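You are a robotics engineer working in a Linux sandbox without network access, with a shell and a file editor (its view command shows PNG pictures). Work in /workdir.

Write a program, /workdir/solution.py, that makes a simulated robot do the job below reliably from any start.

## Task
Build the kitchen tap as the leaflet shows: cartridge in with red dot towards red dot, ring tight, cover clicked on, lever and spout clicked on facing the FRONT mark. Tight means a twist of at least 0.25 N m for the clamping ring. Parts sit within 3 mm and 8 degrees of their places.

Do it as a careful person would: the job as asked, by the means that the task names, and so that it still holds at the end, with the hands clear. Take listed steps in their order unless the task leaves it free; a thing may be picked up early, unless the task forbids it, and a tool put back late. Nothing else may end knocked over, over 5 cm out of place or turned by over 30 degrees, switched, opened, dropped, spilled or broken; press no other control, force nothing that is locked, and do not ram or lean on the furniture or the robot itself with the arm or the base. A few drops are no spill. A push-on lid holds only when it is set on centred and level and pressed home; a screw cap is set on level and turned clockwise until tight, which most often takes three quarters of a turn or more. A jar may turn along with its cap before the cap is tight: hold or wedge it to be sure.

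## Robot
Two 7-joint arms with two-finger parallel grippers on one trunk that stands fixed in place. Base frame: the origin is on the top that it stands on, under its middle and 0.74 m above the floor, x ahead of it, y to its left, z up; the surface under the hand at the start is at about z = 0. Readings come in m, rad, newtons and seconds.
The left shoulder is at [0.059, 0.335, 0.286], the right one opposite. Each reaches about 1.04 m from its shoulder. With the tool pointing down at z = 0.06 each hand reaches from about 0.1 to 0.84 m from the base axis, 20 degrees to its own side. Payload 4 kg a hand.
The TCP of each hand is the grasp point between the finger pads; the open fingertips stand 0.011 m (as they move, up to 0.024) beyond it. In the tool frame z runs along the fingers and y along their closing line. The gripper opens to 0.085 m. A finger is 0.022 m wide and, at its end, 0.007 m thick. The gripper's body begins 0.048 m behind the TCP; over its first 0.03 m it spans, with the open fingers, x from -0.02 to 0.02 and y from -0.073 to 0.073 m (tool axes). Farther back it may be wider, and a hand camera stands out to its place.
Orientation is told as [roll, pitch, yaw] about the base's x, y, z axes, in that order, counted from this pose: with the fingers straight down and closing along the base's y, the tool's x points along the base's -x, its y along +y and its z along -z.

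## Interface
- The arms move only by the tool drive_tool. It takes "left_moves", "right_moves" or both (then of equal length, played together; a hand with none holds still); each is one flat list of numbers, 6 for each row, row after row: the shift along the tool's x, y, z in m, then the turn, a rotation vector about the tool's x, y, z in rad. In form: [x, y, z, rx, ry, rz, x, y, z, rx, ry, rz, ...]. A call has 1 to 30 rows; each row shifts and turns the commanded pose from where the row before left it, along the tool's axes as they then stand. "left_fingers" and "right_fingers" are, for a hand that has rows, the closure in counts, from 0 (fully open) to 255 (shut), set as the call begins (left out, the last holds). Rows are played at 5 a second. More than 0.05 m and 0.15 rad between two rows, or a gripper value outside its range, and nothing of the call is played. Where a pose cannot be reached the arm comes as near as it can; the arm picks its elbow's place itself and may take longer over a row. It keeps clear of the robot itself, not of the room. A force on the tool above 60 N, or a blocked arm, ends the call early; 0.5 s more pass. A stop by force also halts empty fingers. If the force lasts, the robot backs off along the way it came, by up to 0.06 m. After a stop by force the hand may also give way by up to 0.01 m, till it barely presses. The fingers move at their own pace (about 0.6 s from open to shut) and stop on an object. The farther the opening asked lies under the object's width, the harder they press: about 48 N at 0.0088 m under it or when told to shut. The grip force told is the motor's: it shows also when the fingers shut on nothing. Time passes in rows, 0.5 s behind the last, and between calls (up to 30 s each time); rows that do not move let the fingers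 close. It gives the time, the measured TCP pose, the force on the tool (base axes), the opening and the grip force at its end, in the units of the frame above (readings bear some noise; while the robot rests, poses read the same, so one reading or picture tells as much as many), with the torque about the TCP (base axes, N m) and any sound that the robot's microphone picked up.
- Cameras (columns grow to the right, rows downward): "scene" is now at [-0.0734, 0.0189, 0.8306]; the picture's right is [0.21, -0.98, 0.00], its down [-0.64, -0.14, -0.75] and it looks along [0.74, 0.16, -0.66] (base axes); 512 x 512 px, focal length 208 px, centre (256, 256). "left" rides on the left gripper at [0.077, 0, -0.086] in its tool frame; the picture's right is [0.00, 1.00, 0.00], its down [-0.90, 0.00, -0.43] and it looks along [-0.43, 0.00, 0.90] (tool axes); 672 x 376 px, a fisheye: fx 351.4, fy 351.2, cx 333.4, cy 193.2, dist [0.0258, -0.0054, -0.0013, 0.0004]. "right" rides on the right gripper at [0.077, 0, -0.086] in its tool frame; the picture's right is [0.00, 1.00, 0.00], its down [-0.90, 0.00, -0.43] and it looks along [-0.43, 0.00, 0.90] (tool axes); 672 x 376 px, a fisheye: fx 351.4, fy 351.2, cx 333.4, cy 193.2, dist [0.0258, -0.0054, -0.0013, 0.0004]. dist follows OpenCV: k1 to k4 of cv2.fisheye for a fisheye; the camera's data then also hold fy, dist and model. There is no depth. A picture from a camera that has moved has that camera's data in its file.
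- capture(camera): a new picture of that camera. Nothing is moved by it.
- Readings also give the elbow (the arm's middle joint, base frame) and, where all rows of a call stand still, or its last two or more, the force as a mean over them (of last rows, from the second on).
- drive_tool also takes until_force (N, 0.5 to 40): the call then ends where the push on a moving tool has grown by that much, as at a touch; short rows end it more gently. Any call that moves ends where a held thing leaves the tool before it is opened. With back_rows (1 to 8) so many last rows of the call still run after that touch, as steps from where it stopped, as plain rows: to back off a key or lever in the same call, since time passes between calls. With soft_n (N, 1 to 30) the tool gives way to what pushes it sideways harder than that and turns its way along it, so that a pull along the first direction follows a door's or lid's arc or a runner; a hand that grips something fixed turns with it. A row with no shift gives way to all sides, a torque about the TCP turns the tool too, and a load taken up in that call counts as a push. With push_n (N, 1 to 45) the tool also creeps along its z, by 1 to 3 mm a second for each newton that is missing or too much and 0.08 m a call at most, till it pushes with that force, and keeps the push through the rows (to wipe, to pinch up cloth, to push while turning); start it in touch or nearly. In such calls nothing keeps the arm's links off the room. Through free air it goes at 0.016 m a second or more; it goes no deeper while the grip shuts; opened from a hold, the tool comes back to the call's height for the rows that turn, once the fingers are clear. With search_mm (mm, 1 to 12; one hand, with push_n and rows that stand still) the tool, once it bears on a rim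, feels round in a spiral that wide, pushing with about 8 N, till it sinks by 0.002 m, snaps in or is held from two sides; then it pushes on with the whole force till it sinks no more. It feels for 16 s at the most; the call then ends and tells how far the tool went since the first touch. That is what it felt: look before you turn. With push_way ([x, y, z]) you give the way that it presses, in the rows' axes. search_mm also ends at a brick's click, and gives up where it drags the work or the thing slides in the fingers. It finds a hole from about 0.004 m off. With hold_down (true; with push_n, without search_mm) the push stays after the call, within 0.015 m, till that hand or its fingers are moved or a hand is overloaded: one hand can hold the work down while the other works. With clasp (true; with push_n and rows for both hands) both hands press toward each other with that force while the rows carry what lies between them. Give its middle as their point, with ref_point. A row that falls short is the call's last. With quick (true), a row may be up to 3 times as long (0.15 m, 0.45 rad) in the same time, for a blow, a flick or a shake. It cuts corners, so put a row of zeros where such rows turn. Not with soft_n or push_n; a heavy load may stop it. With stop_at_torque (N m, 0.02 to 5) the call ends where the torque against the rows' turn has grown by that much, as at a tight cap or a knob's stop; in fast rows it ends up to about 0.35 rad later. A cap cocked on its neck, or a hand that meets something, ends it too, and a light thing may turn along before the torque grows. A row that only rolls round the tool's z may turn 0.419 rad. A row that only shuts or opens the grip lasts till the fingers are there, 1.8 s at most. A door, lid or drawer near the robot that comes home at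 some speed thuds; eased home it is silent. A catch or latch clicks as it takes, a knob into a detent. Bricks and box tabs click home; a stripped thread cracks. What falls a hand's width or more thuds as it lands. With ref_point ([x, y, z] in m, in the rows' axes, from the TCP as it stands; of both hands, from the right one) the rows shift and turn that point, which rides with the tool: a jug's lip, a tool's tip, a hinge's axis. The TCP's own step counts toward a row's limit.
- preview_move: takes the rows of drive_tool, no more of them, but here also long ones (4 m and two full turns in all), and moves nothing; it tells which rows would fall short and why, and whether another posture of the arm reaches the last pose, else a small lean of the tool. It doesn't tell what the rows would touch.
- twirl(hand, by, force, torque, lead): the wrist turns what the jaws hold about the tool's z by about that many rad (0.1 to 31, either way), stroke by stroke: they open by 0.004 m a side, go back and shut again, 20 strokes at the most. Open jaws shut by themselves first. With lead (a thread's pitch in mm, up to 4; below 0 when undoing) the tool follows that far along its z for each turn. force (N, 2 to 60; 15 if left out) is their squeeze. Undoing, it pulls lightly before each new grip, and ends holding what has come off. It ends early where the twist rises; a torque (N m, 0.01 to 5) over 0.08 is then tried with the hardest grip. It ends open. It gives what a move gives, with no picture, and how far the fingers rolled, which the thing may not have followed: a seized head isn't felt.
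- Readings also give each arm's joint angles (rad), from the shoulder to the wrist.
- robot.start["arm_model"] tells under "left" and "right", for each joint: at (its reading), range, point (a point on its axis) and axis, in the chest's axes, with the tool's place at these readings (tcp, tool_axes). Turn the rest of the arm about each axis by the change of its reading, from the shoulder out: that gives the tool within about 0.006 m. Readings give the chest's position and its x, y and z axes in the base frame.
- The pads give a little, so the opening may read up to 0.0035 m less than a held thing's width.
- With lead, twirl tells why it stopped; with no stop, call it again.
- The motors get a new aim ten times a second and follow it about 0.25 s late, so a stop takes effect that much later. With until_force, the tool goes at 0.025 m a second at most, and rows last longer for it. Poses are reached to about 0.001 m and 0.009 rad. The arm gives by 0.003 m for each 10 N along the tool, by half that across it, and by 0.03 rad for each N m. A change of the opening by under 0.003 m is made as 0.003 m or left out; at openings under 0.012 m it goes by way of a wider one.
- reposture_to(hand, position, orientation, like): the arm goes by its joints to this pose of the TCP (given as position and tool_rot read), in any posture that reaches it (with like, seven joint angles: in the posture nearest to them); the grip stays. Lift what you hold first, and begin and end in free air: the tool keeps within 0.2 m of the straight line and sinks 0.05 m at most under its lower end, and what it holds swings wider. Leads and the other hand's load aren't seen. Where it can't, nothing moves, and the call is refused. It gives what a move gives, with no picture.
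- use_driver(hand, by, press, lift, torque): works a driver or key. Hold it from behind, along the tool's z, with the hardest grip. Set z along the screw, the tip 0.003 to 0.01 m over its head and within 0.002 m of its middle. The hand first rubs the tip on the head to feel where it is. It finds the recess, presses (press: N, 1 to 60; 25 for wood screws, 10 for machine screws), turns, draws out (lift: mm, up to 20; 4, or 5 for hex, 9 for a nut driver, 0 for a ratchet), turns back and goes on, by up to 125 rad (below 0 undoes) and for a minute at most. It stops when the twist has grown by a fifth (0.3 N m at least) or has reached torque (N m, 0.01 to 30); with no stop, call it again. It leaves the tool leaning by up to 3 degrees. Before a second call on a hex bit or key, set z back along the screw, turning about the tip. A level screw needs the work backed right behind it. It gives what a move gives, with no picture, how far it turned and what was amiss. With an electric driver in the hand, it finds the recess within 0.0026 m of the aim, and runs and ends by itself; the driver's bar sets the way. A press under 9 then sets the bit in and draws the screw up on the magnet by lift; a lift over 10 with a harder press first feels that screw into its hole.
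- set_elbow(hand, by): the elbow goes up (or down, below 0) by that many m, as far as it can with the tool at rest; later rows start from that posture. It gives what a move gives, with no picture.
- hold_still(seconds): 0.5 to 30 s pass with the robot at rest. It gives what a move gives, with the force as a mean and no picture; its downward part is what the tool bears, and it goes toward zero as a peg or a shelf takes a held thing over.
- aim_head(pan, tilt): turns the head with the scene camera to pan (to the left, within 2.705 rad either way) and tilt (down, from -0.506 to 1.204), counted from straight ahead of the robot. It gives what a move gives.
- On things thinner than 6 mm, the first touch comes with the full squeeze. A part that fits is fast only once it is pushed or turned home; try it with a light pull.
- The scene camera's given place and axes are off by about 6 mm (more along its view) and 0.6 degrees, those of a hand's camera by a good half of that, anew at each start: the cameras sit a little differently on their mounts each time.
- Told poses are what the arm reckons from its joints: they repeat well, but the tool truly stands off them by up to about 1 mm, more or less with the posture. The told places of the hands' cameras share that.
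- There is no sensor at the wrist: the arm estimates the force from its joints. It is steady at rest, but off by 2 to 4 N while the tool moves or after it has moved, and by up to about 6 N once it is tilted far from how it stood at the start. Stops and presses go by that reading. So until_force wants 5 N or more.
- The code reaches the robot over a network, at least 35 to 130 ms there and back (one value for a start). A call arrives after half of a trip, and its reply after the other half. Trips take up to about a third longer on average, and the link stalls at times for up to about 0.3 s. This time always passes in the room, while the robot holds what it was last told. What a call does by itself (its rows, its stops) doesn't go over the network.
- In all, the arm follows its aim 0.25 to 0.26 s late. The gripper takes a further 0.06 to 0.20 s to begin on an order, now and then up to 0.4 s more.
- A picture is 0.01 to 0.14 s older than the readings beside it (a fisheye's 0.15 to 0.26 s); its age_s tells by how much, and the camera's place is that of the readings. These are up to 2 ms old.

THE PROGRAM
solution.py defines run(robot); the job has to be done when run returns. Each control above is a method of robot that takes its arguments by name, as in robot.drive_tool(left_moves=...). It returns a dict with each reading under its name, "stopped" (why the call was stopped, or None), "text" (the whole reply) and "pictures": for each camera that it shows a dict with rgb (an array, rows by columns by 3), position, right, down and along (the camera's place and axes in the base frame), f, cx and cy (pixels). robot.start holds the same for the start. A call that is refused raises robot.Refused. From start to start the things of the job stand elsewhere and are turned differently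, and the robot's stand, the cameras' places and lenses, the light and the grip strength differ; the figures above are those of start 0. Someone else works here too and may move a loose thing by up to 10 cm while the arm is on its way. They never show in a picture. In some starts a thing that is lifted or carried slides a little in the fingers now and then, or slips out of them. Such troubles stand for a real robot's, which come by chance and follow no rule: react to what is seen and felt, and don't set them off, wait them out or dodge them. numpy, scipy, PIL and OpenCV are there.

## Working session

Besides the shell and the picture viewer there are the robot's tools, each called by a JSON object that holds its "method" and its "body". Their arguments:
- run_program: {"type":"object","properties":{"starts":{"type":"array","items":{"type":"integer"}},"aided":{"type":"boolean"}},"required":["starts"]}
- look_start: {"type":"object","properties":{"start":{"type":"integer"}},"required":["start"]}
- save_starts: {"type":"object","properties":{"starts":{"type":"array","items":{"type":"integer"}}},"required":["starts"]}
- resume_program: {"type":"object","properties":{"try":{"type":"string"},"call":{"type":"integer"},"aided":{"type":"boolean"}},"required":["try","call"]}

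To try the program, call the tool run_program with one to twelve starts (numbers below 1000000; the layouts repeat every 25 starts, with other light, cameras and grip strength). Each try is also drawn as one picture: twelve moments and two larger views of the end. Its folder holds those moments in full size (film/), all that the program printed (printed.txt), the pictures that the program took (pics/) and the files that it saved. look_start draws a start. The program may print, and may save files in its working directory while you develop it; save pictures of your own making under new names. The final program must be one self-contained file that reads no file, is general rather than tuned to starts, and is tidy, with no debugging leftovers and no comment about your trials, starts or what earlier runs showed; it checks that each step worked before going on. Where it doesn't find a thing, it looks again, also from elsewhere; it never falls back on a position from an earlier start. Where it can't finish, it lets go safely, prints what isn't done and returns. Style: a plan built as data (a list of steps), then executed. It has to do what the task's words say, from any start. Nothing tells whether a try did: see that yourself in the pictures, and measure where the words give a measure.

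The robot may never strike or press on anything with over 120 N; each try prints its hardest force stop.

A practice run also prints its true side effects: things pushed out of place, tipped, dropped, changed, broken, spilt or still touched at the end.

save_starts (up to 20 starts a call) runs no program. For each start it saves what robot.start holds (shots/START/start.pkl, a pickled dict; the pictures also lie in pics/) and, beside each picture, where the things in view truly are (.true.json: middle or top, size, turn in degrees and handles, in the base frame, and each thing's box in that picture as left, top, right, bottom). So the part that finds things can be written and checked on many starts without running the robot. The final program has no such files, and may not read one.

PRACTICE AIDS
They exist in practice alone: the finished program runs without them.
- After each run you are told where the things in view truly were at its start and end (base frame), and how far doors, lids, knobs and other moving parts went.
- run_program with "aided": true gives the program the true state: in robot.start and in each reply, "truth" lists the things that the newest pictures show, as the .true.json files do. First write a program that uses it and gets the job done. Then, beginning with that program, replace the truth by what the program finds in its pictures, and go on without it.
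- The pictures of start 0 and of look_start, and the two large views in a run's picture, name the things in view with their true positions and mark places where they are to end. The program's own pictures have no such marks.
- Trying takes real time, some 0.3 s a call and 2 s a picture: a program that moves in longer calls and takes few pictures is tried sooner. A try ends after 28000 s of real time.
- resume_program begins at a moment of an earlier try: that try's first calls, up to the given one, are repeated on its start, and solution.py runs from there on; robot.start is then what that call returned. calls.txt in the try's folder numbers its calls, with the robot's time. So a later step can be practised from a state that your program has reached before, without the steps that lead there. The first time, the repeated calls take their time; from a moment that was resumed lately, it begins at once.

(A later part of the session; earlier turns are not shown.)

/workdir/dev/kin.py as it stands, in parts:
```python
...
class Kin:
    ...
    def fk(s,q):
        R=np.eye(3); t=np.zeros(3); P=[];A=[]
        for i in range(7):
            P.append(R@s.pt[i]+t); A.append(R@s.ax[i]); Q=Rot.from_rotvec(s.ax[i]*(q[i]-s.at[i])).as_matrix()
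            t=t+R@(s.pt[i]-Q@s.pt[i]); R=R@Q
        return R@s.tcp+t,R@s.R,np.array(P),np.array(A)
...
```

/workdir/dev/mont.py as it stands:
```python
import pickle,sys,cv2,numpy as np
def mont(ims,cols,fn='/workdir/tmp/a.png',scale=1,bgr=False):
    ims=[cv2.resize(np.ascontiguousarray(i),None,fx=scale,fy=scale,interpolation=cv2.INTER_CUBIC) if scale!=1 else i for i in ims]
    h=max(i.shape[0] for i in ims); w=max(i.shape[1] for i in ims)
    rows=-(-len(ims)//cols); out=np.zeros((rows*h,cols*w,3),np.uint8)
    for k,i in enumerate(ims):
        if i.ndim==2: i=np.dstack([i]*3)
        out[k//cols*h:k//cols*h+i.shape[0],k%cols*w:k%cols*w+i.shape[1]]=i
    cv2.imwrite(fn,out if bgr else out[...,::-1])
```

View /workdir/tmp/a.png

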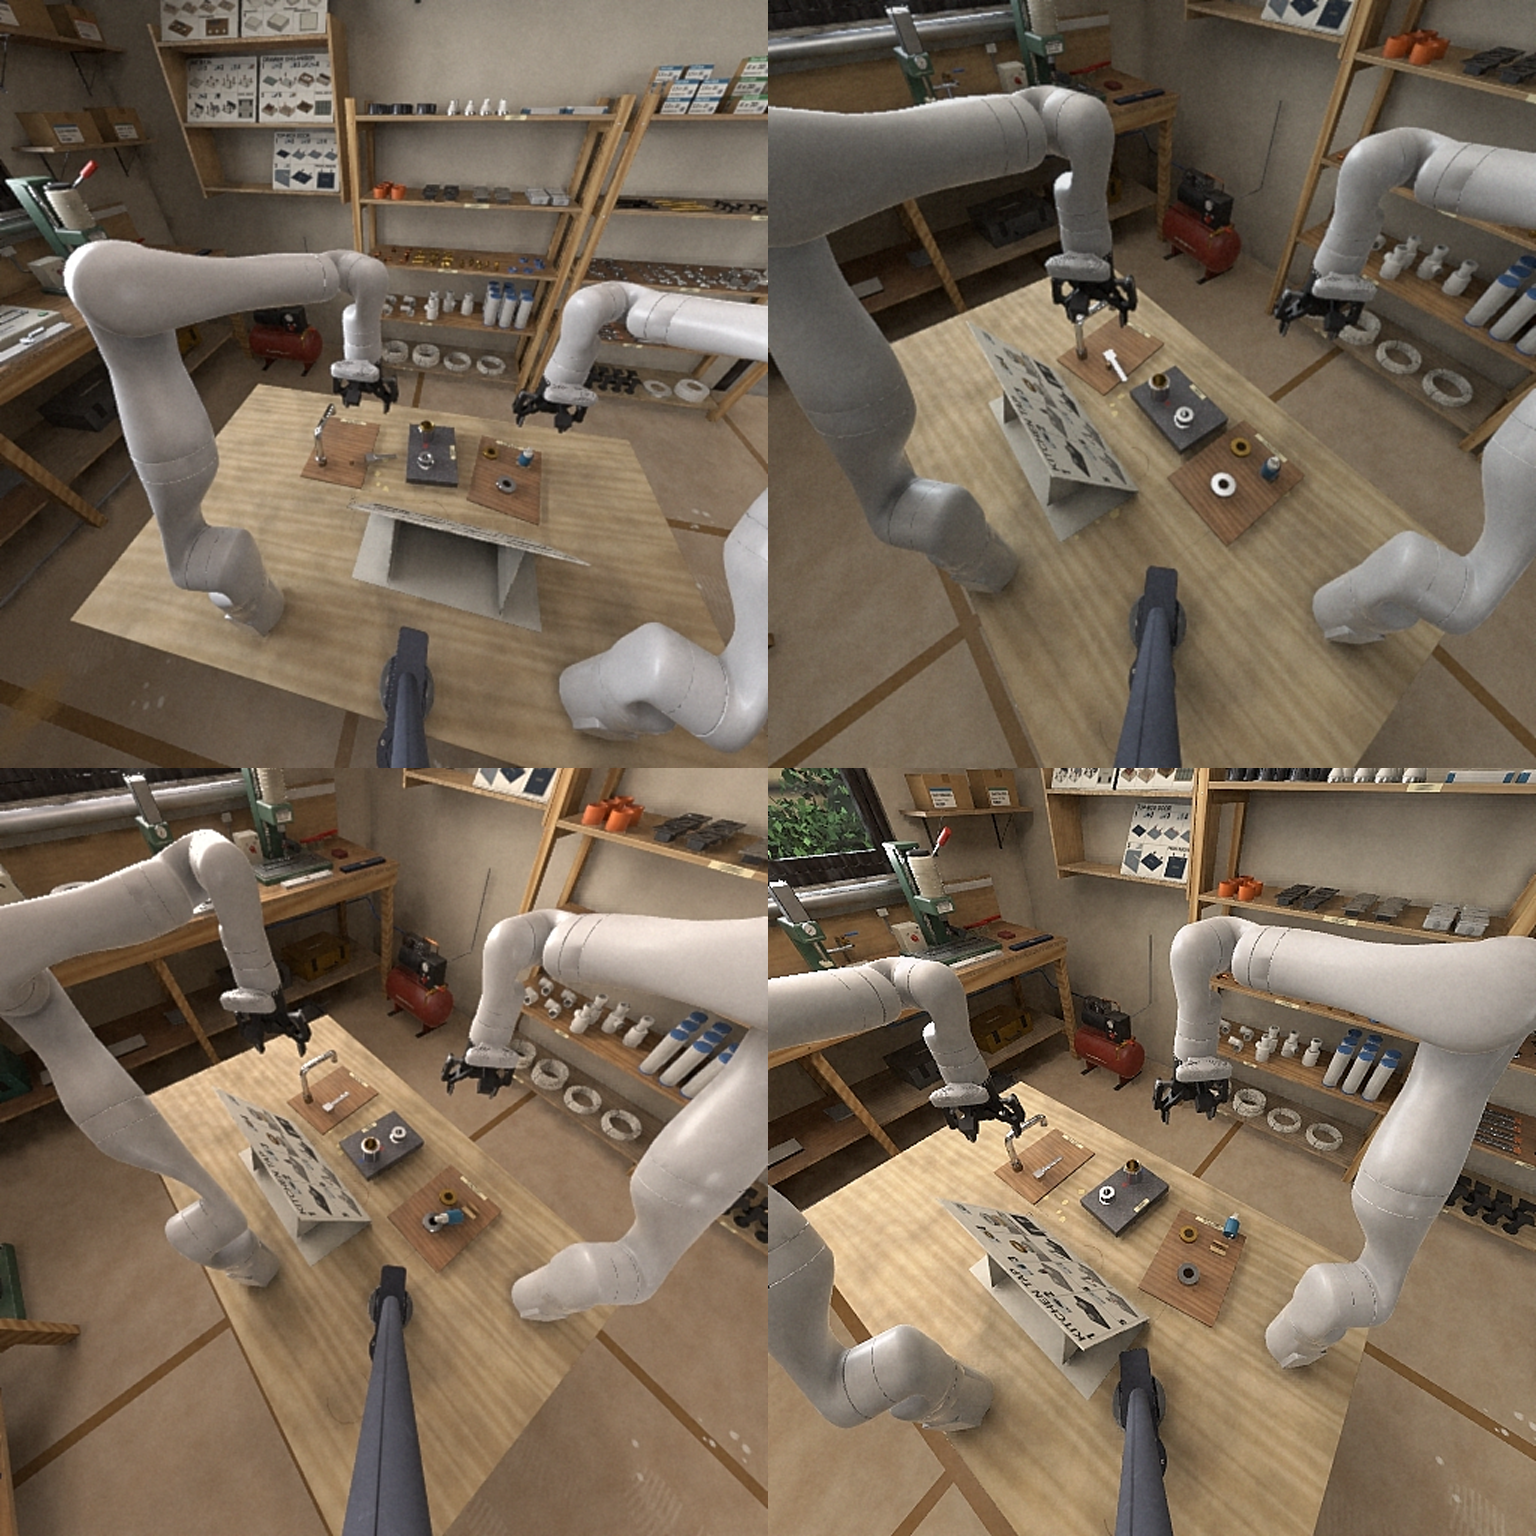

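```bash
cd /workdir; python -c "
import sys; sys.path.insert(0,'dev')
from mont import *
import pickle
S=pickle.load(open('runs/008_start41/shots.pkl','rb'))
mont([S[i]['pic']['rgb'] for i in (0,6,15,17,25,27,29,32)],2)
"; python - <<'E'
import pickle,numpy as np
for n in range(25):
    s=pickle.load(open(f'/workdir/shots/{n}/start.pkl','rb'))
    import json
    t={x['name']:x for x in json.load(open(f'/workdir/shots/{n}/pics/000_scene.true.json'))['things']}
    f=lambda k:(f"{t[k]['centre'][0]:.2f},{t[k]['centre'][1]:.2f},{t[k]['yaw']:.0f}" if k in t else '-')
    print(n,'leaf',f('tap leaflet'),'slab',f('tap slab'),'vb',f('valve parts board'),'sb',f('spout parts board'),'L',np.round(s['left_position'],2),'R',np.round(s['right_position'],2))
E
```

```text
0 leaf 0.25,-0.06,88 slab 0.54,0.01,6 vb 0.52,-0.22,80 sb 0.51,0.29,90 L [0.42 0.18 0.31] R [ 0.49 -0.23  0.27]
1 leaf 0.34,0.26,43 slab 0.46,0.02,-58 vb 0.27,-0.18,41 sb 0.63,0.19,42 L [0.49 0.25 0.32] R [ 0.49 -0.24  0.32]
2 leaf 0.32,0.23,44 slab 0.49,-0.01,36 vb 0.27,-0.18,41 sb 0.66,0.21,50 L [0.43 0.16 0.36] R [ 0.48 -0.26  0.31]
3 leaf 0.34,0.28,41 slab 0.47,0.00,43 vb 0.31,-0.15,45 sb 0.65,0.20,56 L [0.43 0.16 0.33] R [ 0.49 -0.24  0.29]
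4 leaf 0.27,0.19,45 slab 0.50,-0.01,64 vb 0.28,-0.16,33 sb 0.64,0.20,45 L [0.44 0.15 0.3 ] R [ 0.42 -0.18  0.36]
5 leaf 0.31,0.25,46 slab 0.47,0.03,-50 vb 0.28,-0.15,42 sb 0.66,0.21,52 L [0.5  0.22 0.26] R [ 0.44 -0.15  0.31]
6 leaf 0.29,0.28,45 slab 0.44,0.07,133 vb 0.25,-0.12,47 sb 0.62,0.26,52 L [0.46 0.3  0.34] R [ 0.44 -0.14  0.28]
7 leaf 0.27,0.27,40 slab 0.42,0.07,-133 vb 0.26,-0.11,47 sb 0.60,0.23,45 L [0.48 0.25 0.28] R [ 0.5  -0.34  0.28]
8 leaf 0.34,0.28,52 slab 0.45,0.05,60 vb 0.28,-0.18,35 sb 0.64,0.20,45 L [0.5  0.22 0.31] R [ 0.43 -0.17  0.36]
9 leaf 0.30,0.24,46 slab 0.52,-0.01,132 vb 0.28,-0.17,52 sb 0.67,0.23,40 L [0.42 0.19 0.35] R [ 0.44 -0.13  0.3 ]
10 leaf 0.20,0.20,47 slab 0.42,0.00,43 vb 0.23,-0.14,38 sb 0.57,0.20,45 L [0.42 0.18 0.35] R [ 0.5  -0.34  0.24]
11 leaf 0.30,0.23,47 slab 0.52,-0.02,-50 vb 0.26,-0.17,42 sb 0.65,0.21,51 L [0.43 0.16 0.36] R [ 0.41 -0.2   0.36]
12 leaf 0.30,0.22,47 slab 0.47,0.07,-51 vb 0.28,-0.17,34 sb 0.64,0.20,45 L [0.48 0.26 0.32] R [ 0.44 -0.11  0.28]
13 leaf 0.36,0.29,39 slab 0.48,0.00,33 vb 0.30,-0.14,45 sb 0.64,0.20,44 L [0.43 0.16 0.35] R [ 0.49 -0.23  0.27]
14 leaf 0.28,0.20,44 slab 0.44,0.06,51 vb 0.28,-0.15,48 sb 0.66,0.21,38 L [0.42 0.19 0.36] R [ 0.37 -0.09  0.34]
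15 leaf 0.31,0.24,46 slab 0.51,0.03,-38 vb 0.32,-0.15,52 sb 0.65,0.21,50 L [0.42 0.18 0.35] R [ 0.44 -0.12  0.34]
16 leaf 0.19,0.00,89 slab 0.51,-0.01,94 vb 0.46,-0.27,95 sb 0.46,0.24,85 L [0.43 0.17 0.34] R [ 0.48 -0.26  0.29]
17 leaf 0.30,0.23,44 slab 0.48,0.01,-37 vb 0.29,-0.16,37 sb 0.62,0.18,49 L [0.5  0.21 0.27] R [ 0.43 -0.17  0.37]
18 leaf 0.38,0.30,42 slab 0.48,0.02,-4 vb 0.28,-0.16,43 sb 0.64,0.20,45 L [0.51 0.2  0.27] R [ 0.43 -0.16  0.31]
19 leaf 0.27,0.21,42 slab 0.50,-0.03,-64 vb 0.27,-0.17,40 sb 0.65,0.21,38 L [0.5  0.21 0.28] R [ 0.48 -0.25  0.33]
20 leaf 0.20,-0.04,85 slab 0.51,0.01,73 vb 0.46,-0.25,89 sb 0.47,0.26,86 L [0.41 0.21 0.35] R [ 0.43 -0.18  0.34]
21 leaf 0.37,0.29,46 slab 0.46,0.03,-8 vb 0.28,-0.18,57 sb 0.67,0.23,41 L [0.42 0.19 0.28] R [ 0.45 -0.11  0.31]
22 leaf 0.23,0.17,46 slab 0.50,-0.05,-46 vb 0.29,-0.17,54 sb 0.63,0.19,47 L [0.44 0.13 0.28] R [ 0.48 -0.26  0.31]
23 leaf 0.24,0.17,42 slab 0.48,-0.02,-52 vb 0.27,-0.17,54 sb 0.65,0.21,43 L [0.48 0.25 0.3 ] R [ 0.43 -0.16  0.35]
24 leaf 0.27,0.20,38 slab 0.47,0.01,124 vb 0.30,-0.16,54 sb 0.64,0.20,45 L [0.48 0.25 0.3 ] R [ 0.49 -0.24  0.3 ]
```

View /workdir/tmp/a.png

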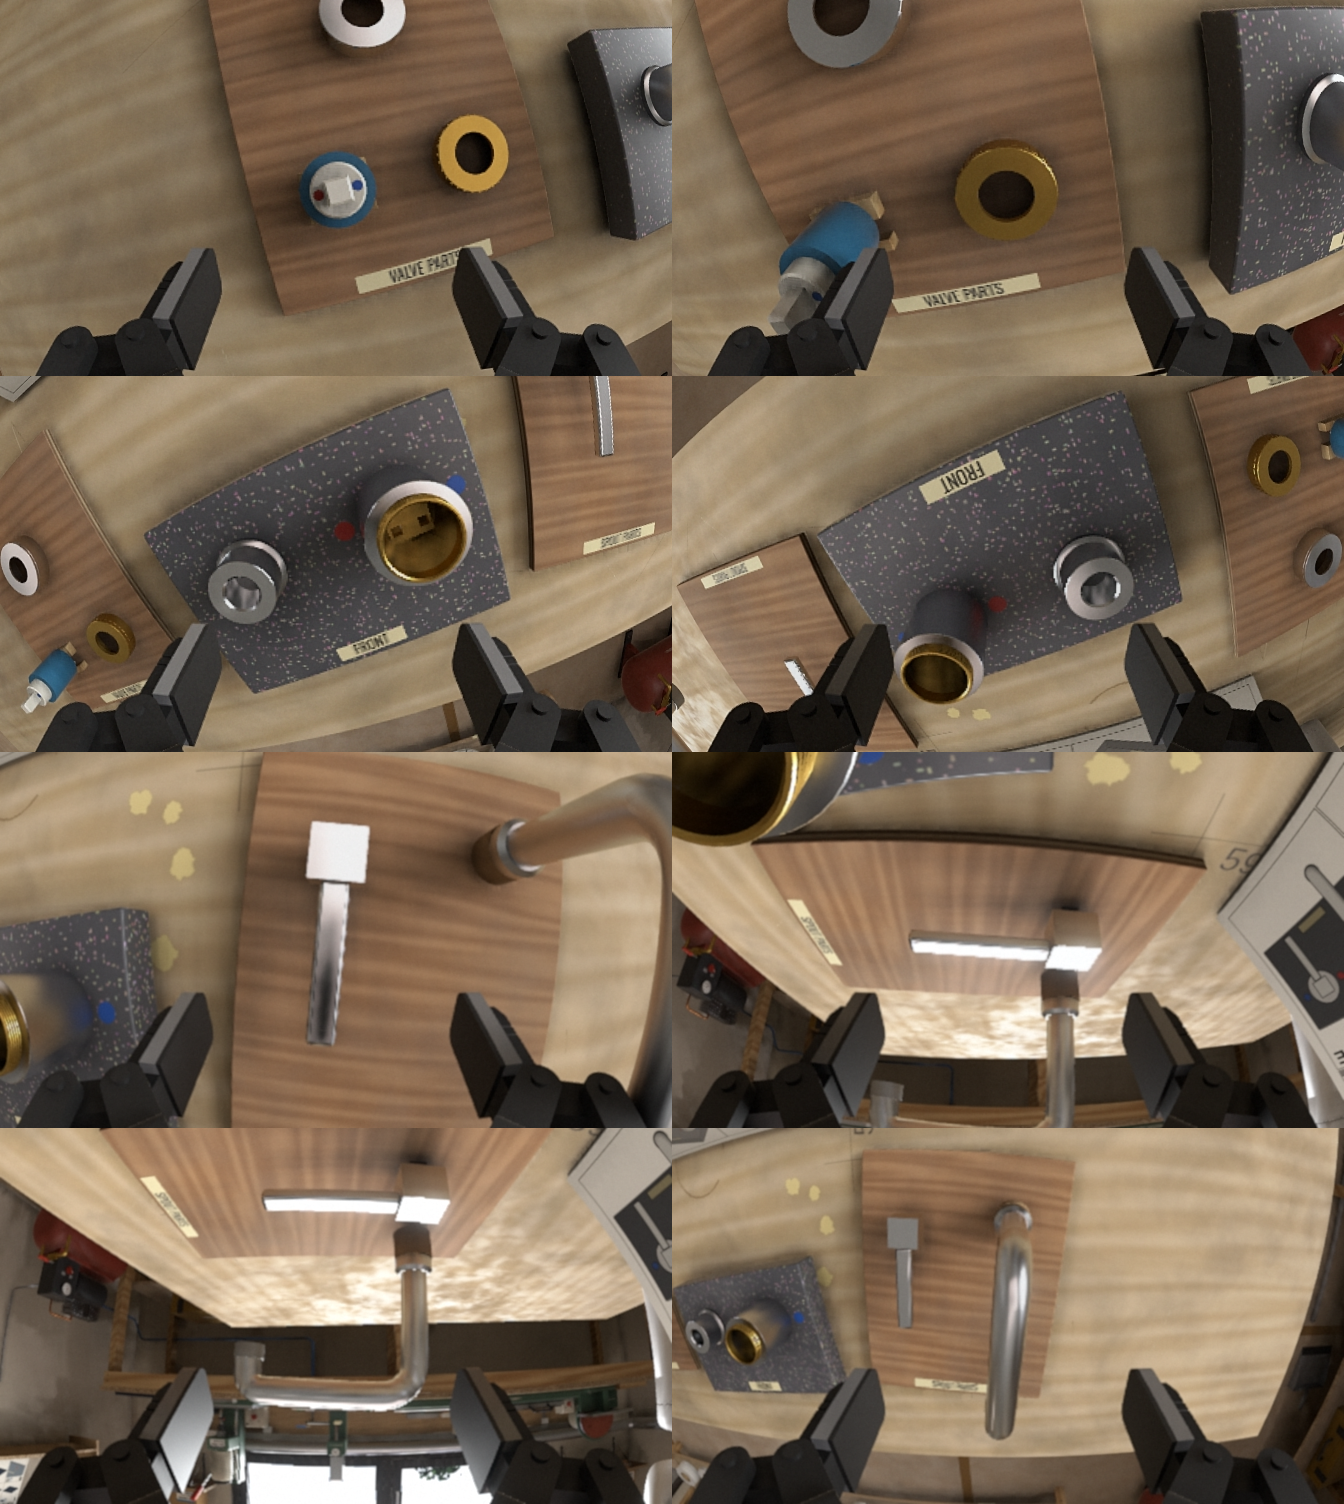

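```bash
cd /workdir; python - <<'E'
import pickle,numpy as np,json,sys
sys.path.insert(0,'dev')
from kin import *
np.set_printoptions(precision=4,suppress=True,linewidth=160)
s=pickle.load(open('shots/0/start.pkl','rb'))
print([k for k in s.keys()])
for h in('left','right'):
    k=Kin(s,h); print(h,k.lim.tolist()); t,R,P,A=k.fk(np.zeros(7)); print(t,R); print(np.c_[P,A])
for n in range(25):
    t={x['name']:x for x in json.load(open(f'/workdir/shots/{n}/pics/000_scene.true.json'))['things']}
    def loc(a,b):
        if a not in t or b not in t: return '-'
        y=np.radians(t[b]['yaw']); d=np.array(t[a]['centre'])-t[b]['centre']; return f"{1000*(d[0]*np.cos(y)+d[1]*np.sin(y)):.0f},{1000*(-d[0]*np.sin(y)+d[1]*np.cos(y)):.0f},{(t[a]['yaw']-t[b]['yaw']+180)%360-180:.0f},t{t[a]['tilt']}"
    s=pickle.load(open(f'shots/{n}/start.pkl','rb'))
    print(n,*[a.split()[1][:4]+' '+loc(a,b) for a,b in(('tap cartridge','valve parts board'),('clamping ring','valve parts board'),('tap cover','valve parts board'),('tap lever','spout parts board'),('tap spout','spout parts board'))],sep=' | ')
for n in (0,5,6,7,10,17):
    s=pickle.load(open(f'shots/{n}/start.pkl','rb')); print(n,s['left_joint angles'],s['right_joint angles'],s['chest position'],np.round(s['pictures']['scene']['position'],3))
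E
```

```text
['stopped', 'text', 't', 'left_position', 'left_tool_rot', 'left_ft_force', 'left_ft_torque', 'left_finger_gap', 'left_finger_force', 'left_joint angles', 'left_elbow', 'right_position', 'right_tool_rot', 'right_ft_force', 'right_ft_torque', 'right_finger_gap', 'right_finger_force', 'right_joint angles', 'right_elbow', 'chest position', 'chest axes', 'head pan, tilt', 'pictures', 'arm_model']
left [[-3.05433, 3.05433], [-2.19911, 2.19911], [-3.05433, 3.05433], [0.03491, 2.53073], [-3.05433, 3.05433], [-2.04204, 2.04204], [-3.05433, 3.05433]]
[0.0603 0.3286 1.3305] [[-1.     -0.0005  0.0002]
 [ 0.0005 -1.      0.0001]
 [ 0.0002  0.0002  1.    ]]
[[ 0.0603  0.33    0.1575  0.      0.     -1.    ]
 [ 0.0603  0.3353  0.2858  0.0005  1.      0.    ]
 [ 0.0603  0.3417  0.4962 -0.     -0.      1.    ]
 [ 0.0603  0.3353  0.7066  0.0005  1.     -0.    ]
 [ 0.0603  0.3289  0.9151  0.      0.      1.    ]
 [ 0.0603  0.3288  1.021   0.0005  1.     -0.    ]
 [ 0.0603  0.3286  1.1885  0.0002  0.0001  1.    ]]
right [[-3.05433, 3.05433], [-2.19911, 2.19911], [-3.05433, 3.05433], [0.03491, 2.53073], [-3.05433, 3.05433], [-2.04204, 2.04204], [-3.05433, 3.05433]]
[ 0.0601 -0.3286  1.3305] [[-1.     -0.0002  0.    ]
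 [ 0.0002 -1.      0.0001]
 [ 0.      0.0001  1.    ]]
[[ 0.0601 -0.33    0.1575  0.      0.      1.    ]
 [ 0.06   -0.3354  0.2858  0.0004  1.      0.    ]
 [ 0.0601 -0.3417  0.4962 -0.0001 -0.     -1.    ]
 [ 0.06   -0.3354  0.7066  0.0004  1.     -0.    ]
 [ 0.06   -0.329   0.915  -0.0001 -0.     -1.    ]
 [ 0.06   -0.3288  1.021   0.0002  1.     -0.0001]
 [ 0.0601 -0.3286  1.1885 -0.     -0.0001 -1.    ]]
0 | cart -42,-55,0,t0 | ring 57,-56,136,t0 | cove 0,45,0,t0 | leve -129,14,-64,t17 | spou 45,5,0,t3
1 | cart -41,-55,0,t0 | ring 42,-55,0,t0 | cove -17,34,-95,t0 | leve -45,16,0,t2 | spou 45,5,0,t3
2 | cart -41,-55,0,t0 | ring 42,-55,0,t0 | cove 10,39,20,t0 | leve -45,16,0,t2 | spou 45,5,0,t3
3 | cart -42,-55,0,t0 | ring 42,-54,0,t0 | cove 0,45,0,t0 | leve -58,40,-108,t13 | spou 45,5,0,t3
4 | cart -24,-46,-91,t0 | ring 59,-48,-170,t0 | cove 1,45,0,t0 | leve -45,16,0,t2 | spou 45,4,0,t3
5 | cart -42,-55,0,t0 | ring 42,-55,0,t0 | cove 10,26,-56,t0 | leve -46,16,0,t2 | spou 45,4,0,t3
6 | cart -19,12,-51,t73 | ring 24,-38,149,t0 | cove 2,47,0,t0 | leve -46,16,0,t2 | spou 45,4,0,t3
7 | cart -42,-55,0,t0 | ring 42,-55,0,t0 | cove -1,45,0,t0 | leve -59,2,19,t11 | spou 45,6,0,t3
8 | cart -42,-55,0,t0 | ring 43,-54,0,t0 | cove -0,45,0,t0 | leve -60,52,178,t11 | spou 45,4,0,t3
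9 | cart -42,-55,0,t0 | ring 42,-56,0,t0 | cove 15,42,-99,t0 | leve -45,16,0,t2 | spou 45,5,0,t3
10 | cart -41,-56,0,t0 | ring 36,-63,-100,t0 | cove 0,44,0,t0 | leve -62,63,137,t11 | spou 45,5,0,t3
11 | cart -42,-55,0,t0 | ring 24,-75,86,t0 | cove -0,45,0,t0 | leve -44,17,0,t2 | spou 45,4,0,t3
12 | cart -42,-55,0,t0 | ring 42,-55,0,t0 | cove -18,35,132,t0 | leve -45,16,0,t2 | spou 45,4,0,t3
13 | cart -42,-55,0,t0 | ring 42,-56,0,t0 | cove -9,26,-23,t0 | leve -45,17,0,t2 | spou 45,5,0,t3
14 | cart -42,-55,0,t0 | ring 28,-47,137,t0 | cove 0,45,0,t0 | leve -45,16,0,t2 | spou 45,4,0,t3
15 | cart -42,-55,0,t0 | ring 42,-54,0,t0 | cove 13,45,-4,t0 | leve -45,17,-1,t2 | spou 45,4,-1,t3
16 | cart -43,-54,0,t0 | ring 41,-55,0,t0 | cove -0,45,0,t0 | leve -46,16,0,t2 | spou 45,4,0,t3
17 | cart -43,-55,0,t0 | ring 25,-74,46,t0 | cove 0,45,0,t0 | leve -49,8,-50,t11 | spou 45,6,0,t3
18 | cart -42,-55,0,t0 | ring 53,-37,127,t0 | cove 1,45,0,t0 | leve -37,18,86,t11 | spou 45,4,0,t3
19 | cart -42,-55,0,t0 | ring 42,-56,0,t0 | cove -11,26,169,t0 | leve -45,17,0,t2 | spou 44,5,0,t3
20 | cart -42,-56,0,t0 | ring 25,-72,22,t0 | cove -1,45,0,t0 | leve -45,16,0,t2 | spou 45,5,0,t3
21 | cart -55,-64,53,t0 | ring 42,-55,0,t0 | cove 0,45,0,t0 | leve -45,17,0,t2 | spou 45,5,0,t3
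22 | cart -42,-54,0,t0 | ring 42,-55,0,t0 | cove -18,46,-80,t0 | leve -45,16,0,t2 | spou 45,5,0,t3
23 | cart -52,-129,3,t90 | ring 42,-56,0,t0 | cove 1,45,0,t0 | leve -45,16,0,t2 | spou 45,4,0,t3
24 | cart -42,-54,0,t0 | ring 42,-55,0,t0 | cove 0,46,0,t0 | leve -45,16,0,t2 | spou 45,4,0,t3
0 [-0.145, 0.291, -0.716, 1.583, 0.194, 1.34, 2.546] [-0.433, 0.567, -1.068, 1.532, 0.504, 1.342, 2.456] [0.0002, -0.0, 0.2858] [-0.073  0.019  0.831]
5 [-0.396, 0.571, -1.033, 1.529, 0.499, 1.325, 2.454] [-0.031, 0.339, -0.674, 1.513, 0.213, 1.363, 2.484] [-0.0, 0.0, 0.2857] [-0.088  0.001  0.807]
6 [2.302, -0.749, 1.375, 1.543, 0.745, 1.724, 2.285] [0.112, 0.351, -0.497, 1.574, 0.175, 1.26, 2.506] [0.0, -0.0, 0.2859] [-0.088  0.008  0.807]
7 [-0.504, 0.567, -1.141, 1.541, 0.522, 1.374, 2.459] [0.771, 0.571, 1.288, 1.574, -0.552, 1.417, -2.58] [0.0001, -0.0001, 0.2858] [-0.082 -0.004  0.814]
10 [-0.021, 0.237, -0.536, 1.491, 0.122, 1.445, 2.625] [-0.672, 0.581, -1.058, 1.59, 0.524, 1.281, 2.67] [0.0001, -0.0, 0.2857] [-0.083 -0.008  0.813]
17 [-0.25, 0.499, -0.799, 1.491, 0.367, 1.304, 2.555] [-0.192, 0.312, -0.85, 1.407, 0.234, 1.525, 2.498] [-0.0, -0.0, 0.2857] [-0.084 -0.01   0.812]
```

```bash
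cd /workdir; python -c "
import sys; sys.path.insert(0,'dev')
from mont import *
import pickle,glob
for f in sorted(glob.glob('runs/*/shots.pkl')):
    S=pickle.load(open(f,'rb')); print(f,len(S),[ (s['tag'] or s['cam'])[:6] for s in S][:14])
ims=[]
for f,idx in (('runs/012_start41',None),):
    S=pickle.load(open(f+'/shots.pkl','rb')); ims+=[s['pic']['rgb'] for s in S]
mont(ims[:8],2)
"; sed -n 1,60p dev/e6.py
```

```text
runs/004_start1/shots.pkl 5 ['left', 'left', 'left', 'left', 'left']
runs/005_start16/shots.pkl 30 ['tap ca', 'tap ca', 'tap ca', 'tap ca', 'tap ca', 'clampi', 'clampi', 'clampi', 'clampi', 'tap co', 'tap co', 'tap co', 'tap co', 'body']
runs/007_start1/shots.pkl 40 ['a', 'b', 'a', 'b', 'a', 'b', 'a', 'b', 'a', 'b', 'a', 'b', 'a', 'b']
runs/008_start41/shots.pkl 35 ['tap ca', 'tap ca', 'tap ca', 'tap ca', 'tap ca', 'clampi', 'clampi', 'clampi', 'clampi', 'clampi', 'tap co', 'tap co', 'tap co', 'tap co']
runs/009_start41/shots.pkl 10 ['right', 'right', 'right', 'right', 'right', 'right', 'right', 'right', 'right', 'right']
runs/010_start16/shots.pkl 5 ['right', 'right', 'right', 'right', 'right']
runs/010_start41/shots.pkl 5 ['right', 'right', 'right', 'right', 'right']
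runs/011_start41/shots.pkl 1 ['right']
runs/012_start41/shots.pkl 11 ['right', 'right', 'right', 'right', 'right', 'right', 'right', 'left', 'left', 'left', 'left']
runs/013_start41/shots.pkl 9 ['left', 'left', 'left', 'left', 'left', 'left', 'left', 'left', 'left']
runs/016_start16/shots.pkl 4 ['left', 'left', 'left', 'left']
def run(robot):
    b=Bot(robot); h='right'
    b.call('hold_still',seconds=0.5)
    a=np.radians(94); loc=lambda x,y:np.array([.507,-.007])+rz(a)[:2,:2]@[x,y]
    body=loc(.052,.02); sock=loc(-.048,.02)
    for f in (20,30,40):
        zrows(b,h,0,6,push_n=f,soft_n=3); say(b,h,f'push{f}'); state(b,['cover'])
    zrows(b,h,-0.015,3); say(b,h,'back'); zrows(b,h,-0.01,3); say(b,h,'back');state(b,['cover'])
    b.grip(h,cnt(0.07)); zrows(b,h,-0.04,3); state(b,['cover'])
    b.go(h,[*body,0.25]); repost(b,h,[0.4,-0.3,0.3],-2)
    h='left'; y=a+np.pi/2
    ca=np.radians(85); hub=np.array([.44,.199])+rz(ca)[:2,:2]@[0,0.0385]; y0=ca+np.pi/2
    repost(b,h,[*hub,0.22],y0); b.grip(h,cnt(0.05)); fine(b,h,[*hub,0.024+tip(0.026)],y0); b.shot(h); b.grip(h,255); b.shot(h)
    b.go(h,[*hub,0.2],y0); repost(b,h,[*body,0.2],y); fine(b,h,[*body,0.165],y); b.shot(h); state(b,['lever'])
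    zrows(b,h,0,10,push_n=8,search_mm=4); say(b,h,'search'); state(b,['lever'])
    for f in (20,30,40):
        zrows(b,h,0,8,push_n=f,soft_n=3); say(b,h,f'push{f}'); state(b,['lever'])
    b.grip(h,cnt(0.05)); zrows(b,h,-0.04,3); b.call('hold_still',seconds=1); b.shot(h); state(b,['lever'])
    b.go(h,[*body,0.25])
    f=np.array([np.sin(ca),-np.cos(ca)]); base=np.array([.46,.288])-f*0.0655
    # grip riser under the bend, tool leaning with the spout
    tilt=np.radians(3); zg=0.125; g=np.r_[base+f*(zg-0.035)*np.tan(tilt),zg]; Rg=Rot.from_rotvec(np.cross([0,0,1],[*f,0])*tilt).as_matrix()@down(y0)
    repost(b,h,g-Rg[:,2]*0.1,y0,R=Rg); fine(b,h,g,R=Rg); b.shot(h); b.grip(h,255); b.shot(h); say(b,h,'grip'); state(b,['spout'])
    zrows(b,h,-0.04,8); say(b,h,'out'); zrows(b,h,-0.06,4); state(b,['spout']); b.shot(h)
    repost(b,h,[*sock,0.24],y); fine(b,h,[*sock,0.19],y); b.shot(h); state(b,['spout'])
    zrows(b,h,0,10,push_n=8,search_mm=4); say(b,h,'search'); state(b,['spout'])
    for f in (20,30,40):
        zrows(b,h,0,8,push_n=f,soft_n=3); say(b,h,f'push{f}'); state(b,['spout'])
    b.grip(h,cnt(0.05)); zrows(b,h,-0.06,3); b.call('hold_still',seconds=1); b.shot(h); state(b,['spout'])
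    b.save()
```

View /workdir/tmp/a.png

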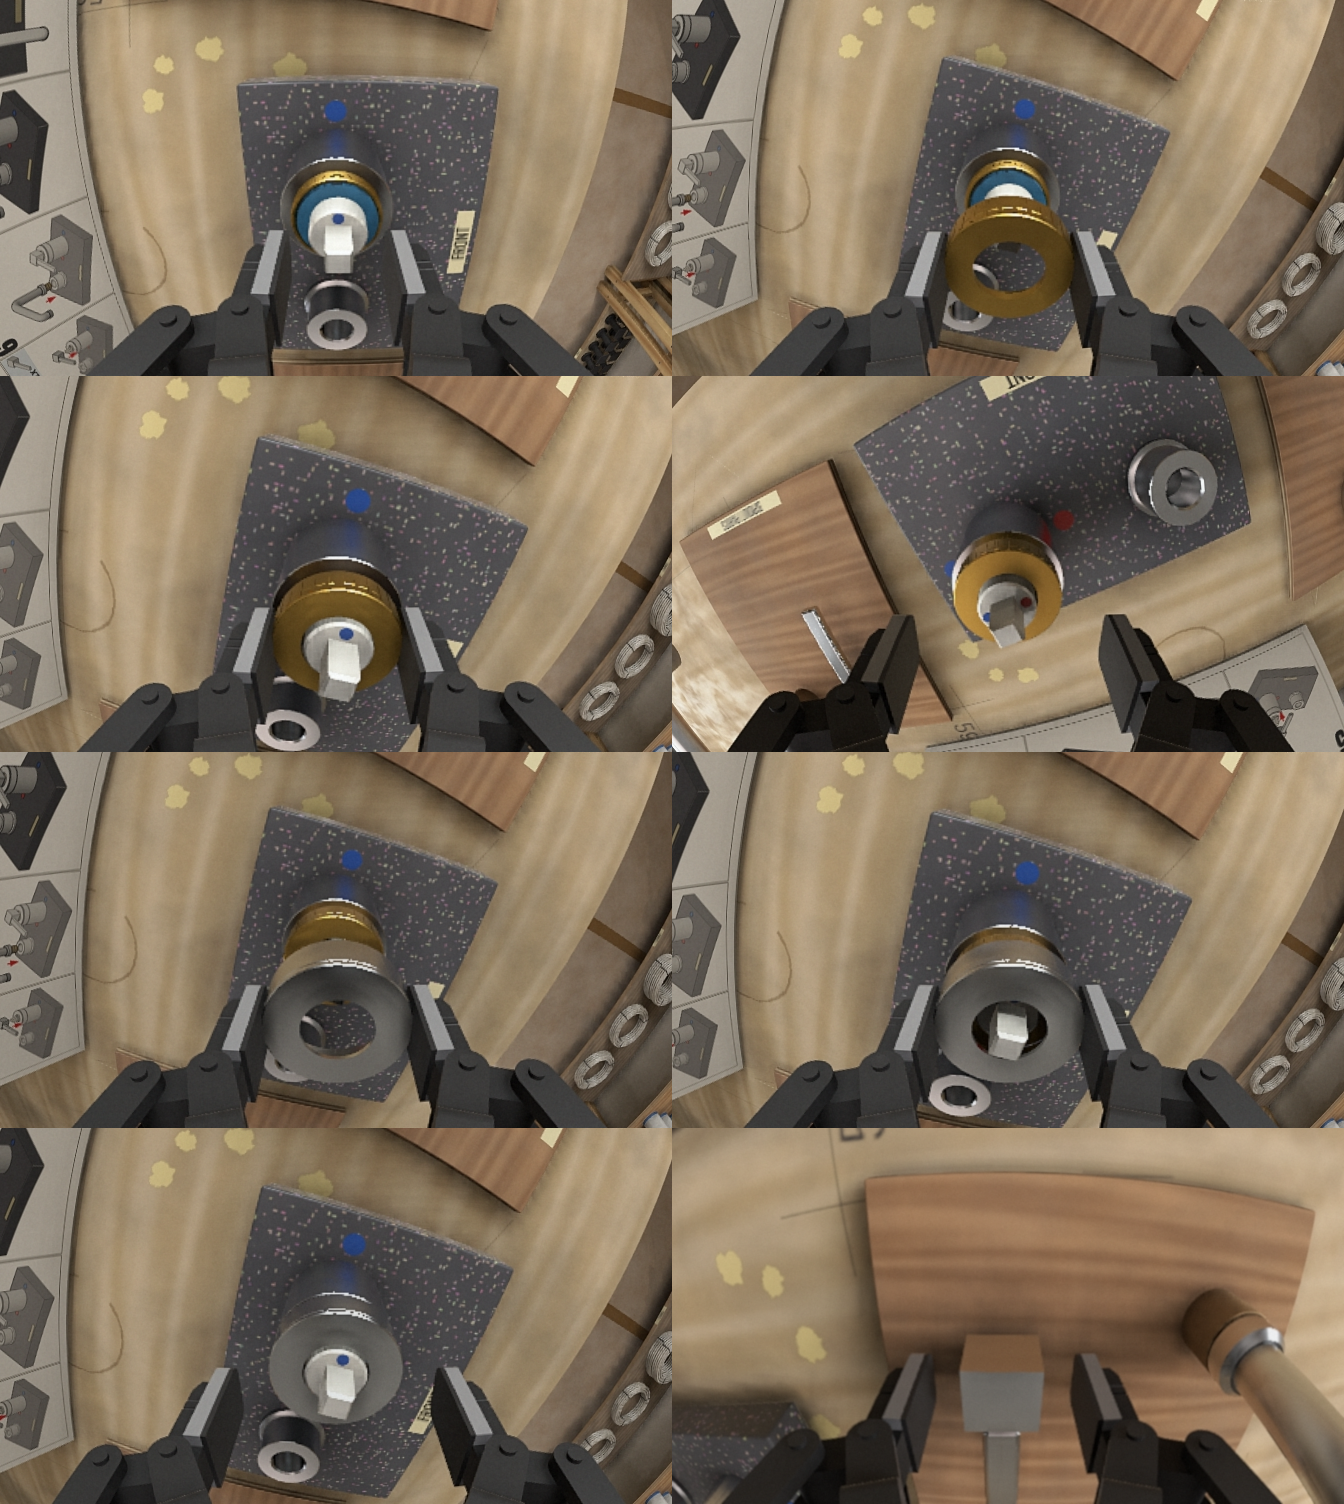

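```bash
mkdir -p /workdir/dev/src; cd /workdir/dev/src
cat > 10_geometry.py <<'E'
"""Builds the kitchen tap: cartridge, clamping ring, cover, lever and spout.

Every thing is described by a few solids. The same description serves to find the thing in
pictures, to keep the arms clear of it and to plan how to hold it. PLAN lists the steps.
Lengths are in metres, angles in radians; a pose is a 4 x 4 matrix.
"""
import itertools
from dataclasses import dataclass, field
from typing import Callable

import cv2
import numpy as np
from scipy.optimize import least_squares
from scipy.spatial.transform import Rotation

MM = 0.001
DEG = np.pi / 180
X, Y, Z = np.eye(3)


class Setback(Exception):
    """Something did not go as intended; the step may be tried again."""


# ---------------------------------------------------------------------------- poses

def unit(vectors):
    return vectors / (np.linalg.norm(vectors, axis=-1, keepdims=True) + 1e-12)


def shift(*offset):
    pose = np.eye(4)
    pose[:3, 3] = np.hstack(offset)
    return pose


def turn(axis, angle=1.0):
    pose = np.eye(4)
    pose[:3, :3] = cv2.Rodrigues(np.asarray(axis, float) * angle)[0]
    return pose


def frame(position, axes):
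    pose = shift(position)
    pose[:3, :3] = axes[:3, :3]
    return pose


def inverse(pose):
    return frame(-pose[:3, 3] @ pose[:3, :3], pose.T)


def carry(pose, points):
    return np.asarray(points) @ pose[:3, :3].T + pose[:3, 3]


def twist(pose):
    """The shift and the rotation vector of a pose, as six numbers."""
    return np.r_[pose[:3, 3], Rotation.from_matrix(pose[:3, :3]).as_rotvec()]


def untwist(numbers):
    return shift(numbers[:3]) @ turn(numbers[3:])


def apart(first, second):
    """Distance and angle between two poses."""
    step = twist(inverse(first) @ second)
    return np.linalg.norm(step[:3]), np.linalg.norm(step[3:])


def tilt(pose):
    return np.arccos(np.clip(pose[2, 2], -1, 1))


def heading(pose):
    return np.arctan2(pose[1, 0] - pose[0, 1], pose[0, 0] + pose[1, 1])


def swing(source, target):
    """The least turn that takes one direction into another."""
    axis = np.cross(source, target)
    return turn(unit(axis), np.arctan2(np.linalg.norm(axis), np.dot(source, target)))


def around(count):
    return np.arange(count) * 2 * np.pi / count


def spread(low, high, step):
    """Evenly spaced values between two ends, about a step apart."""
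    count = max(1, int(round((high - low) / step)))
    return low + (np.arange(count) + 0.5) * (high - low) / count


def grid(*values):
    return np.stack(np.meshgrid(*values, indexing="ij"), -1).reshape(-1, len(values))


# ---------------------------------------------------------------------------- solids
# Each solid tells its distance from points, whether it hides points from an eye, its outline
# as an eye sees it (points and their directions), and points on its skin.

GRAZE = 0.15 * MM


def span_between(low, high, start, way):
    """The part of a ray, as multiples of way, that lies between two bounds."""
    way = np.where(np.abs(way) < 1e-9, 1e-9, way)
    first, second = (low - start) / way, (high - start) / way
    return np.minimum(first, second), np.maximum(first, second)


class Box:
    def __init__(self, x, y, z, colour=None):
        self.low, self.high = np.array([x, y, z], float).T * MM
        self.colour = colour

    def distance(self, points):
        beyond = np.maximum(self.low - points, points - self.high)
        return np.linalg.norm(np.maximum(beyond, 0), axis=-1) + np.minimum(beyond.max(-1), 0)

    def hides(self, points, eye):
        enter, leave = span_between(self.low + GRAZE, self.high - GRAZE, points, eye - points)
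        return np.maximum(enter.max(-1), 0) < np.minimum(leave.min(-1), 1)

    def sides(self, free, step):
        return grid(*[spread(low, high, step) if axis in free else (low, high)
                      for axis, (low, high) in enumerate(zip(self.low, self.high))])

    def outline(self, eye, step):
        edges = [(self.sides([axis], step), np.eye(3)[axis]) for axis in range(3)
                 if self.high[axis] - self.low[axis] > step / 2]
        return np.vstack([np.hstack([points, np.tile(way, (len(points), 1))])
                          for points, way in edges] or [np.empty((0, 6))])

    def skin(self, step):
        return np.vstack([self.sides(free, step) for free in ((0, 1), (0, 2), (1, 2))])


class Tube:
    """An upright cylinder, hollow if it has a bore."""

    def __init__(self, radius, z, colour=None, bore=0, at=(0, 0)):
        self.radius, self.bore, self.colour = radius * MM, bore * MM, colour
        self.low, self.high = np.array(z, float) * MM
        self.at = np.array(at, float) * MM
        self.walls = [self.radius, self.bore] if bore else [self.radius]

    def distance(self, points):
        out = np.linalg.norm(points[..., :2] - self.at, axis=-1)
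        across = np.maximum(out - self.radius, self.bore - out if self.bore else -1)
        along = np.maximum(self.low - points[..., 2], points[..., 2] - self.high)
        return (np.hypot(np.maximum(across, 0), np.maximum(along, 0))
                + np.minimum(np.maximum(across, along), 0))

    def hides(self, points, eye):
        way = eye - points
        enter, leave = span_between(self.low + GRAZE, self.high - GRAZE, points[:, 2], way[:, 2])
        start, flat = points[:, :2] - self.at, way[:, :2]
        speed = (flat ** 2).sum(1) + 1e-15
        nearest = -(start * flat).sum(1) / speed
        miss = ((start + nearest[:, None] * flat) ** 2).sum(1)
        half = np.sqrt(np.maximum((self.radius - GRAZE) ** 2 - miss, 0) / speed)
        enter = np.maximum(np.maximum(enter, nearest - half), 0)
        leave = np.minimum(np.minimum(leave, nearest + half), 1)
        widest = miss + speed * np.maximum((enter - nearest) ** 2, (leave - nearest) ** 2)
        return (enter < leave) & (widest > (self.bore + GRAZE) ** 2 * bool(self.bore))

    def rings(self, radius, heights, step):
        angle, height = grid(around(max(6, int(2 * np.pi * radius / step))), heights).T
        cos, sin = np.cos(angle), np.sin(angle)
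        return np.c_[self.at + radius * np.c_[cos, sin], height, -sin, cos, 0 * cos]

    def outline(self, eye, step):
        lines = [self.rings(radius, (self.low, self.high), step) for radius in self.walls]
        towards = eye[:2] - self.at
        if np.linalg.norm(towards) > 1.2 * self.radius and self.high - self.low > step:
            aside = np.arccos(self.radius / np.linalg.norm(towards)) * np.array([-1, 1])
            angle, height = grid(np.arctan2(towards[1], towards[0]) + aside,
                                 spread(self.low, self.high, step)).T
            lines.append(np.c_[self.at + self.radius * np.c_[np.cos(angle), np.sin(angle)],
                               height, np.tile(Z, (len(height), 1))])
        return np.vstack(lines)

    def skin(self, step):
        walls = [self.rings(radius, spread(self.low, self.high, step), step)
                 for radius in self.walls]
        ends = [self.rings(radius, (self.low, self.high), step)
                for radius in spread(self.bore, self.radius, step)]
        return np.vstack(walls + ends)[:, :3]


class Pipe:
    """A round bar along a path of straight pieces."""

    def __init__(self, radius, path, colour=None):
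        self.radius, self.path, self.colour = radius * MM, np.array(path, float) * MM, colour

    def core(self, step):
        pieces = np.diff(self.path, axis=0)
        ends = np.r_[0, np.cumsum(np.linalg.norm(pieces, axis=1))]
        marks = spread(0, ends[-1], step)
        piece = np.searchsorted(ends, marks) - 1
        ways = unit(pieces)[piece]
        return self.path[piece] + ways * (marks - ends[piece])[:, None], ways

    def distance(self, points):
        offset, pieces = points[..., None, :] - self.path[:-1], np.diff(self.path, axis=0)
        part = np.clip((offset * pieces).sum(-1) / (pieces ** 2).sum(-1), 0, 1)
        return np.linalg.norm(offset - part[..., None] * pieces, axis=-1).min(-1) - self.radius

    def hides(self, points, eye):
        core = self.core(self.radius / 2)[0][1:-1] - eye
        ways, length = unit(points - eye), np.linalg.norm(points - eye, axis=1)
        along = ways @ core.T
        nearest = np.clip(along, 0, length[:, None])
        miss = (core ** 2).sum(1) - 2 * along * nearest + nearest ** 2
        return miss.min(1) < (0.95 * self.radius) ** 2

    def outline(self, eye, step):
        core, ways = self.core(step)
        towards = eye - core
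        towards -= ways * (towards * ways).sum(1, keepdims=True)
        distance = np.linalg.norm(towards, axis=1, keepdims=True)
        lean = np.minimum(self.radius / (distance + 1e-9), 1)
        aside = np.cross(ways, unit(towards)) * np.sqrt(1 - lean ** 2)
        lines = [np.c_[core + self.radius * (unit(towards) * lean + side * aside), ways]
                 for side in (-1, 1)]
        return np.vstack(lines)[np.tile(lean[:, 0] < 0.8, 2)]

    def skin(self, step):
        core, ways = self.core(step)
        first = unit(np.cross(ways, (1, 0.01, 0.02)))
        second = np.cross(ways, first)
        return np.vstack([core + self.radius * (first * np.cos(angle) + second * np.sin(angle))
                          for angle in around(max(6, int(2 * np.pi * self.radius / step)))])


class Body:
    """Solids that hold together, at a pose."""

    def __init__(self, *solids, pose=np.eye(4)):
        self.solids, self.pose, self.back = solids, pose, inverse(pose)

    def at(self, pose):
        return Body(*self.solids, pose=pose)

    def distance(self, points):
        points = carry(self.back, points)
        return np.min([solid.distance(points) for solid in self.solids], axis=0)

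    def hides(self, points, eye):
        points, eye = carry(self.back, points), carry(self.back, eye)
        return np.any([solid.hides(points, eye) for solid in self.solids], axis=0)

    def outline(self, eye, step):
        eye = carry(self.back, eye)
        lines = np.vstack([solid.outline(eye, step) for solid in self.solids])
        return np.c_[carry(self.pose, lines[:, :3]), lines[:, 3:] @ self.pose[:3, :3].T]

    def skin(self, step):
        return carry(self.pose, np.vstack([solid.skin(step) for solid in self.solids]))

    def patches(self, step):
        """Colour names, each with the points on the skin that bear it."""
        found = {}
        for solid in self.solids:
            if isinstance(solid, Body):
                own = solid.patches(step)
            else:
                own = {solid.colour: solid.skin(step)} if solid.colour else {}
            for colour, points in own.items():
                found.setdefault(colour, []).append(carry(self.pose, points))
        return {colour: np.vstack(points) for colour, points in found.items()}
E
cd /workdir; python -c "
import sys; sys.path.insert(0,'dev')
from mont import *
import pickle
S=pickle.load(open('runs/013_start41/shots.pkl','rb'))
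ims=[s['pic']['rgb'] for s in S][:4]
S=pickle.load(open('runs/004_start1/shots.pkl','rb'))
ims+=[s['pic']['rgb'] for s in S][:2]
S=pickle.load(open('runs/009_start41/shots.pkl','rb'))
ims+=[s['pic']['rgb'] for s in S][:2]
mont(ims[:8],2)
"
```

```text
(no output)
```

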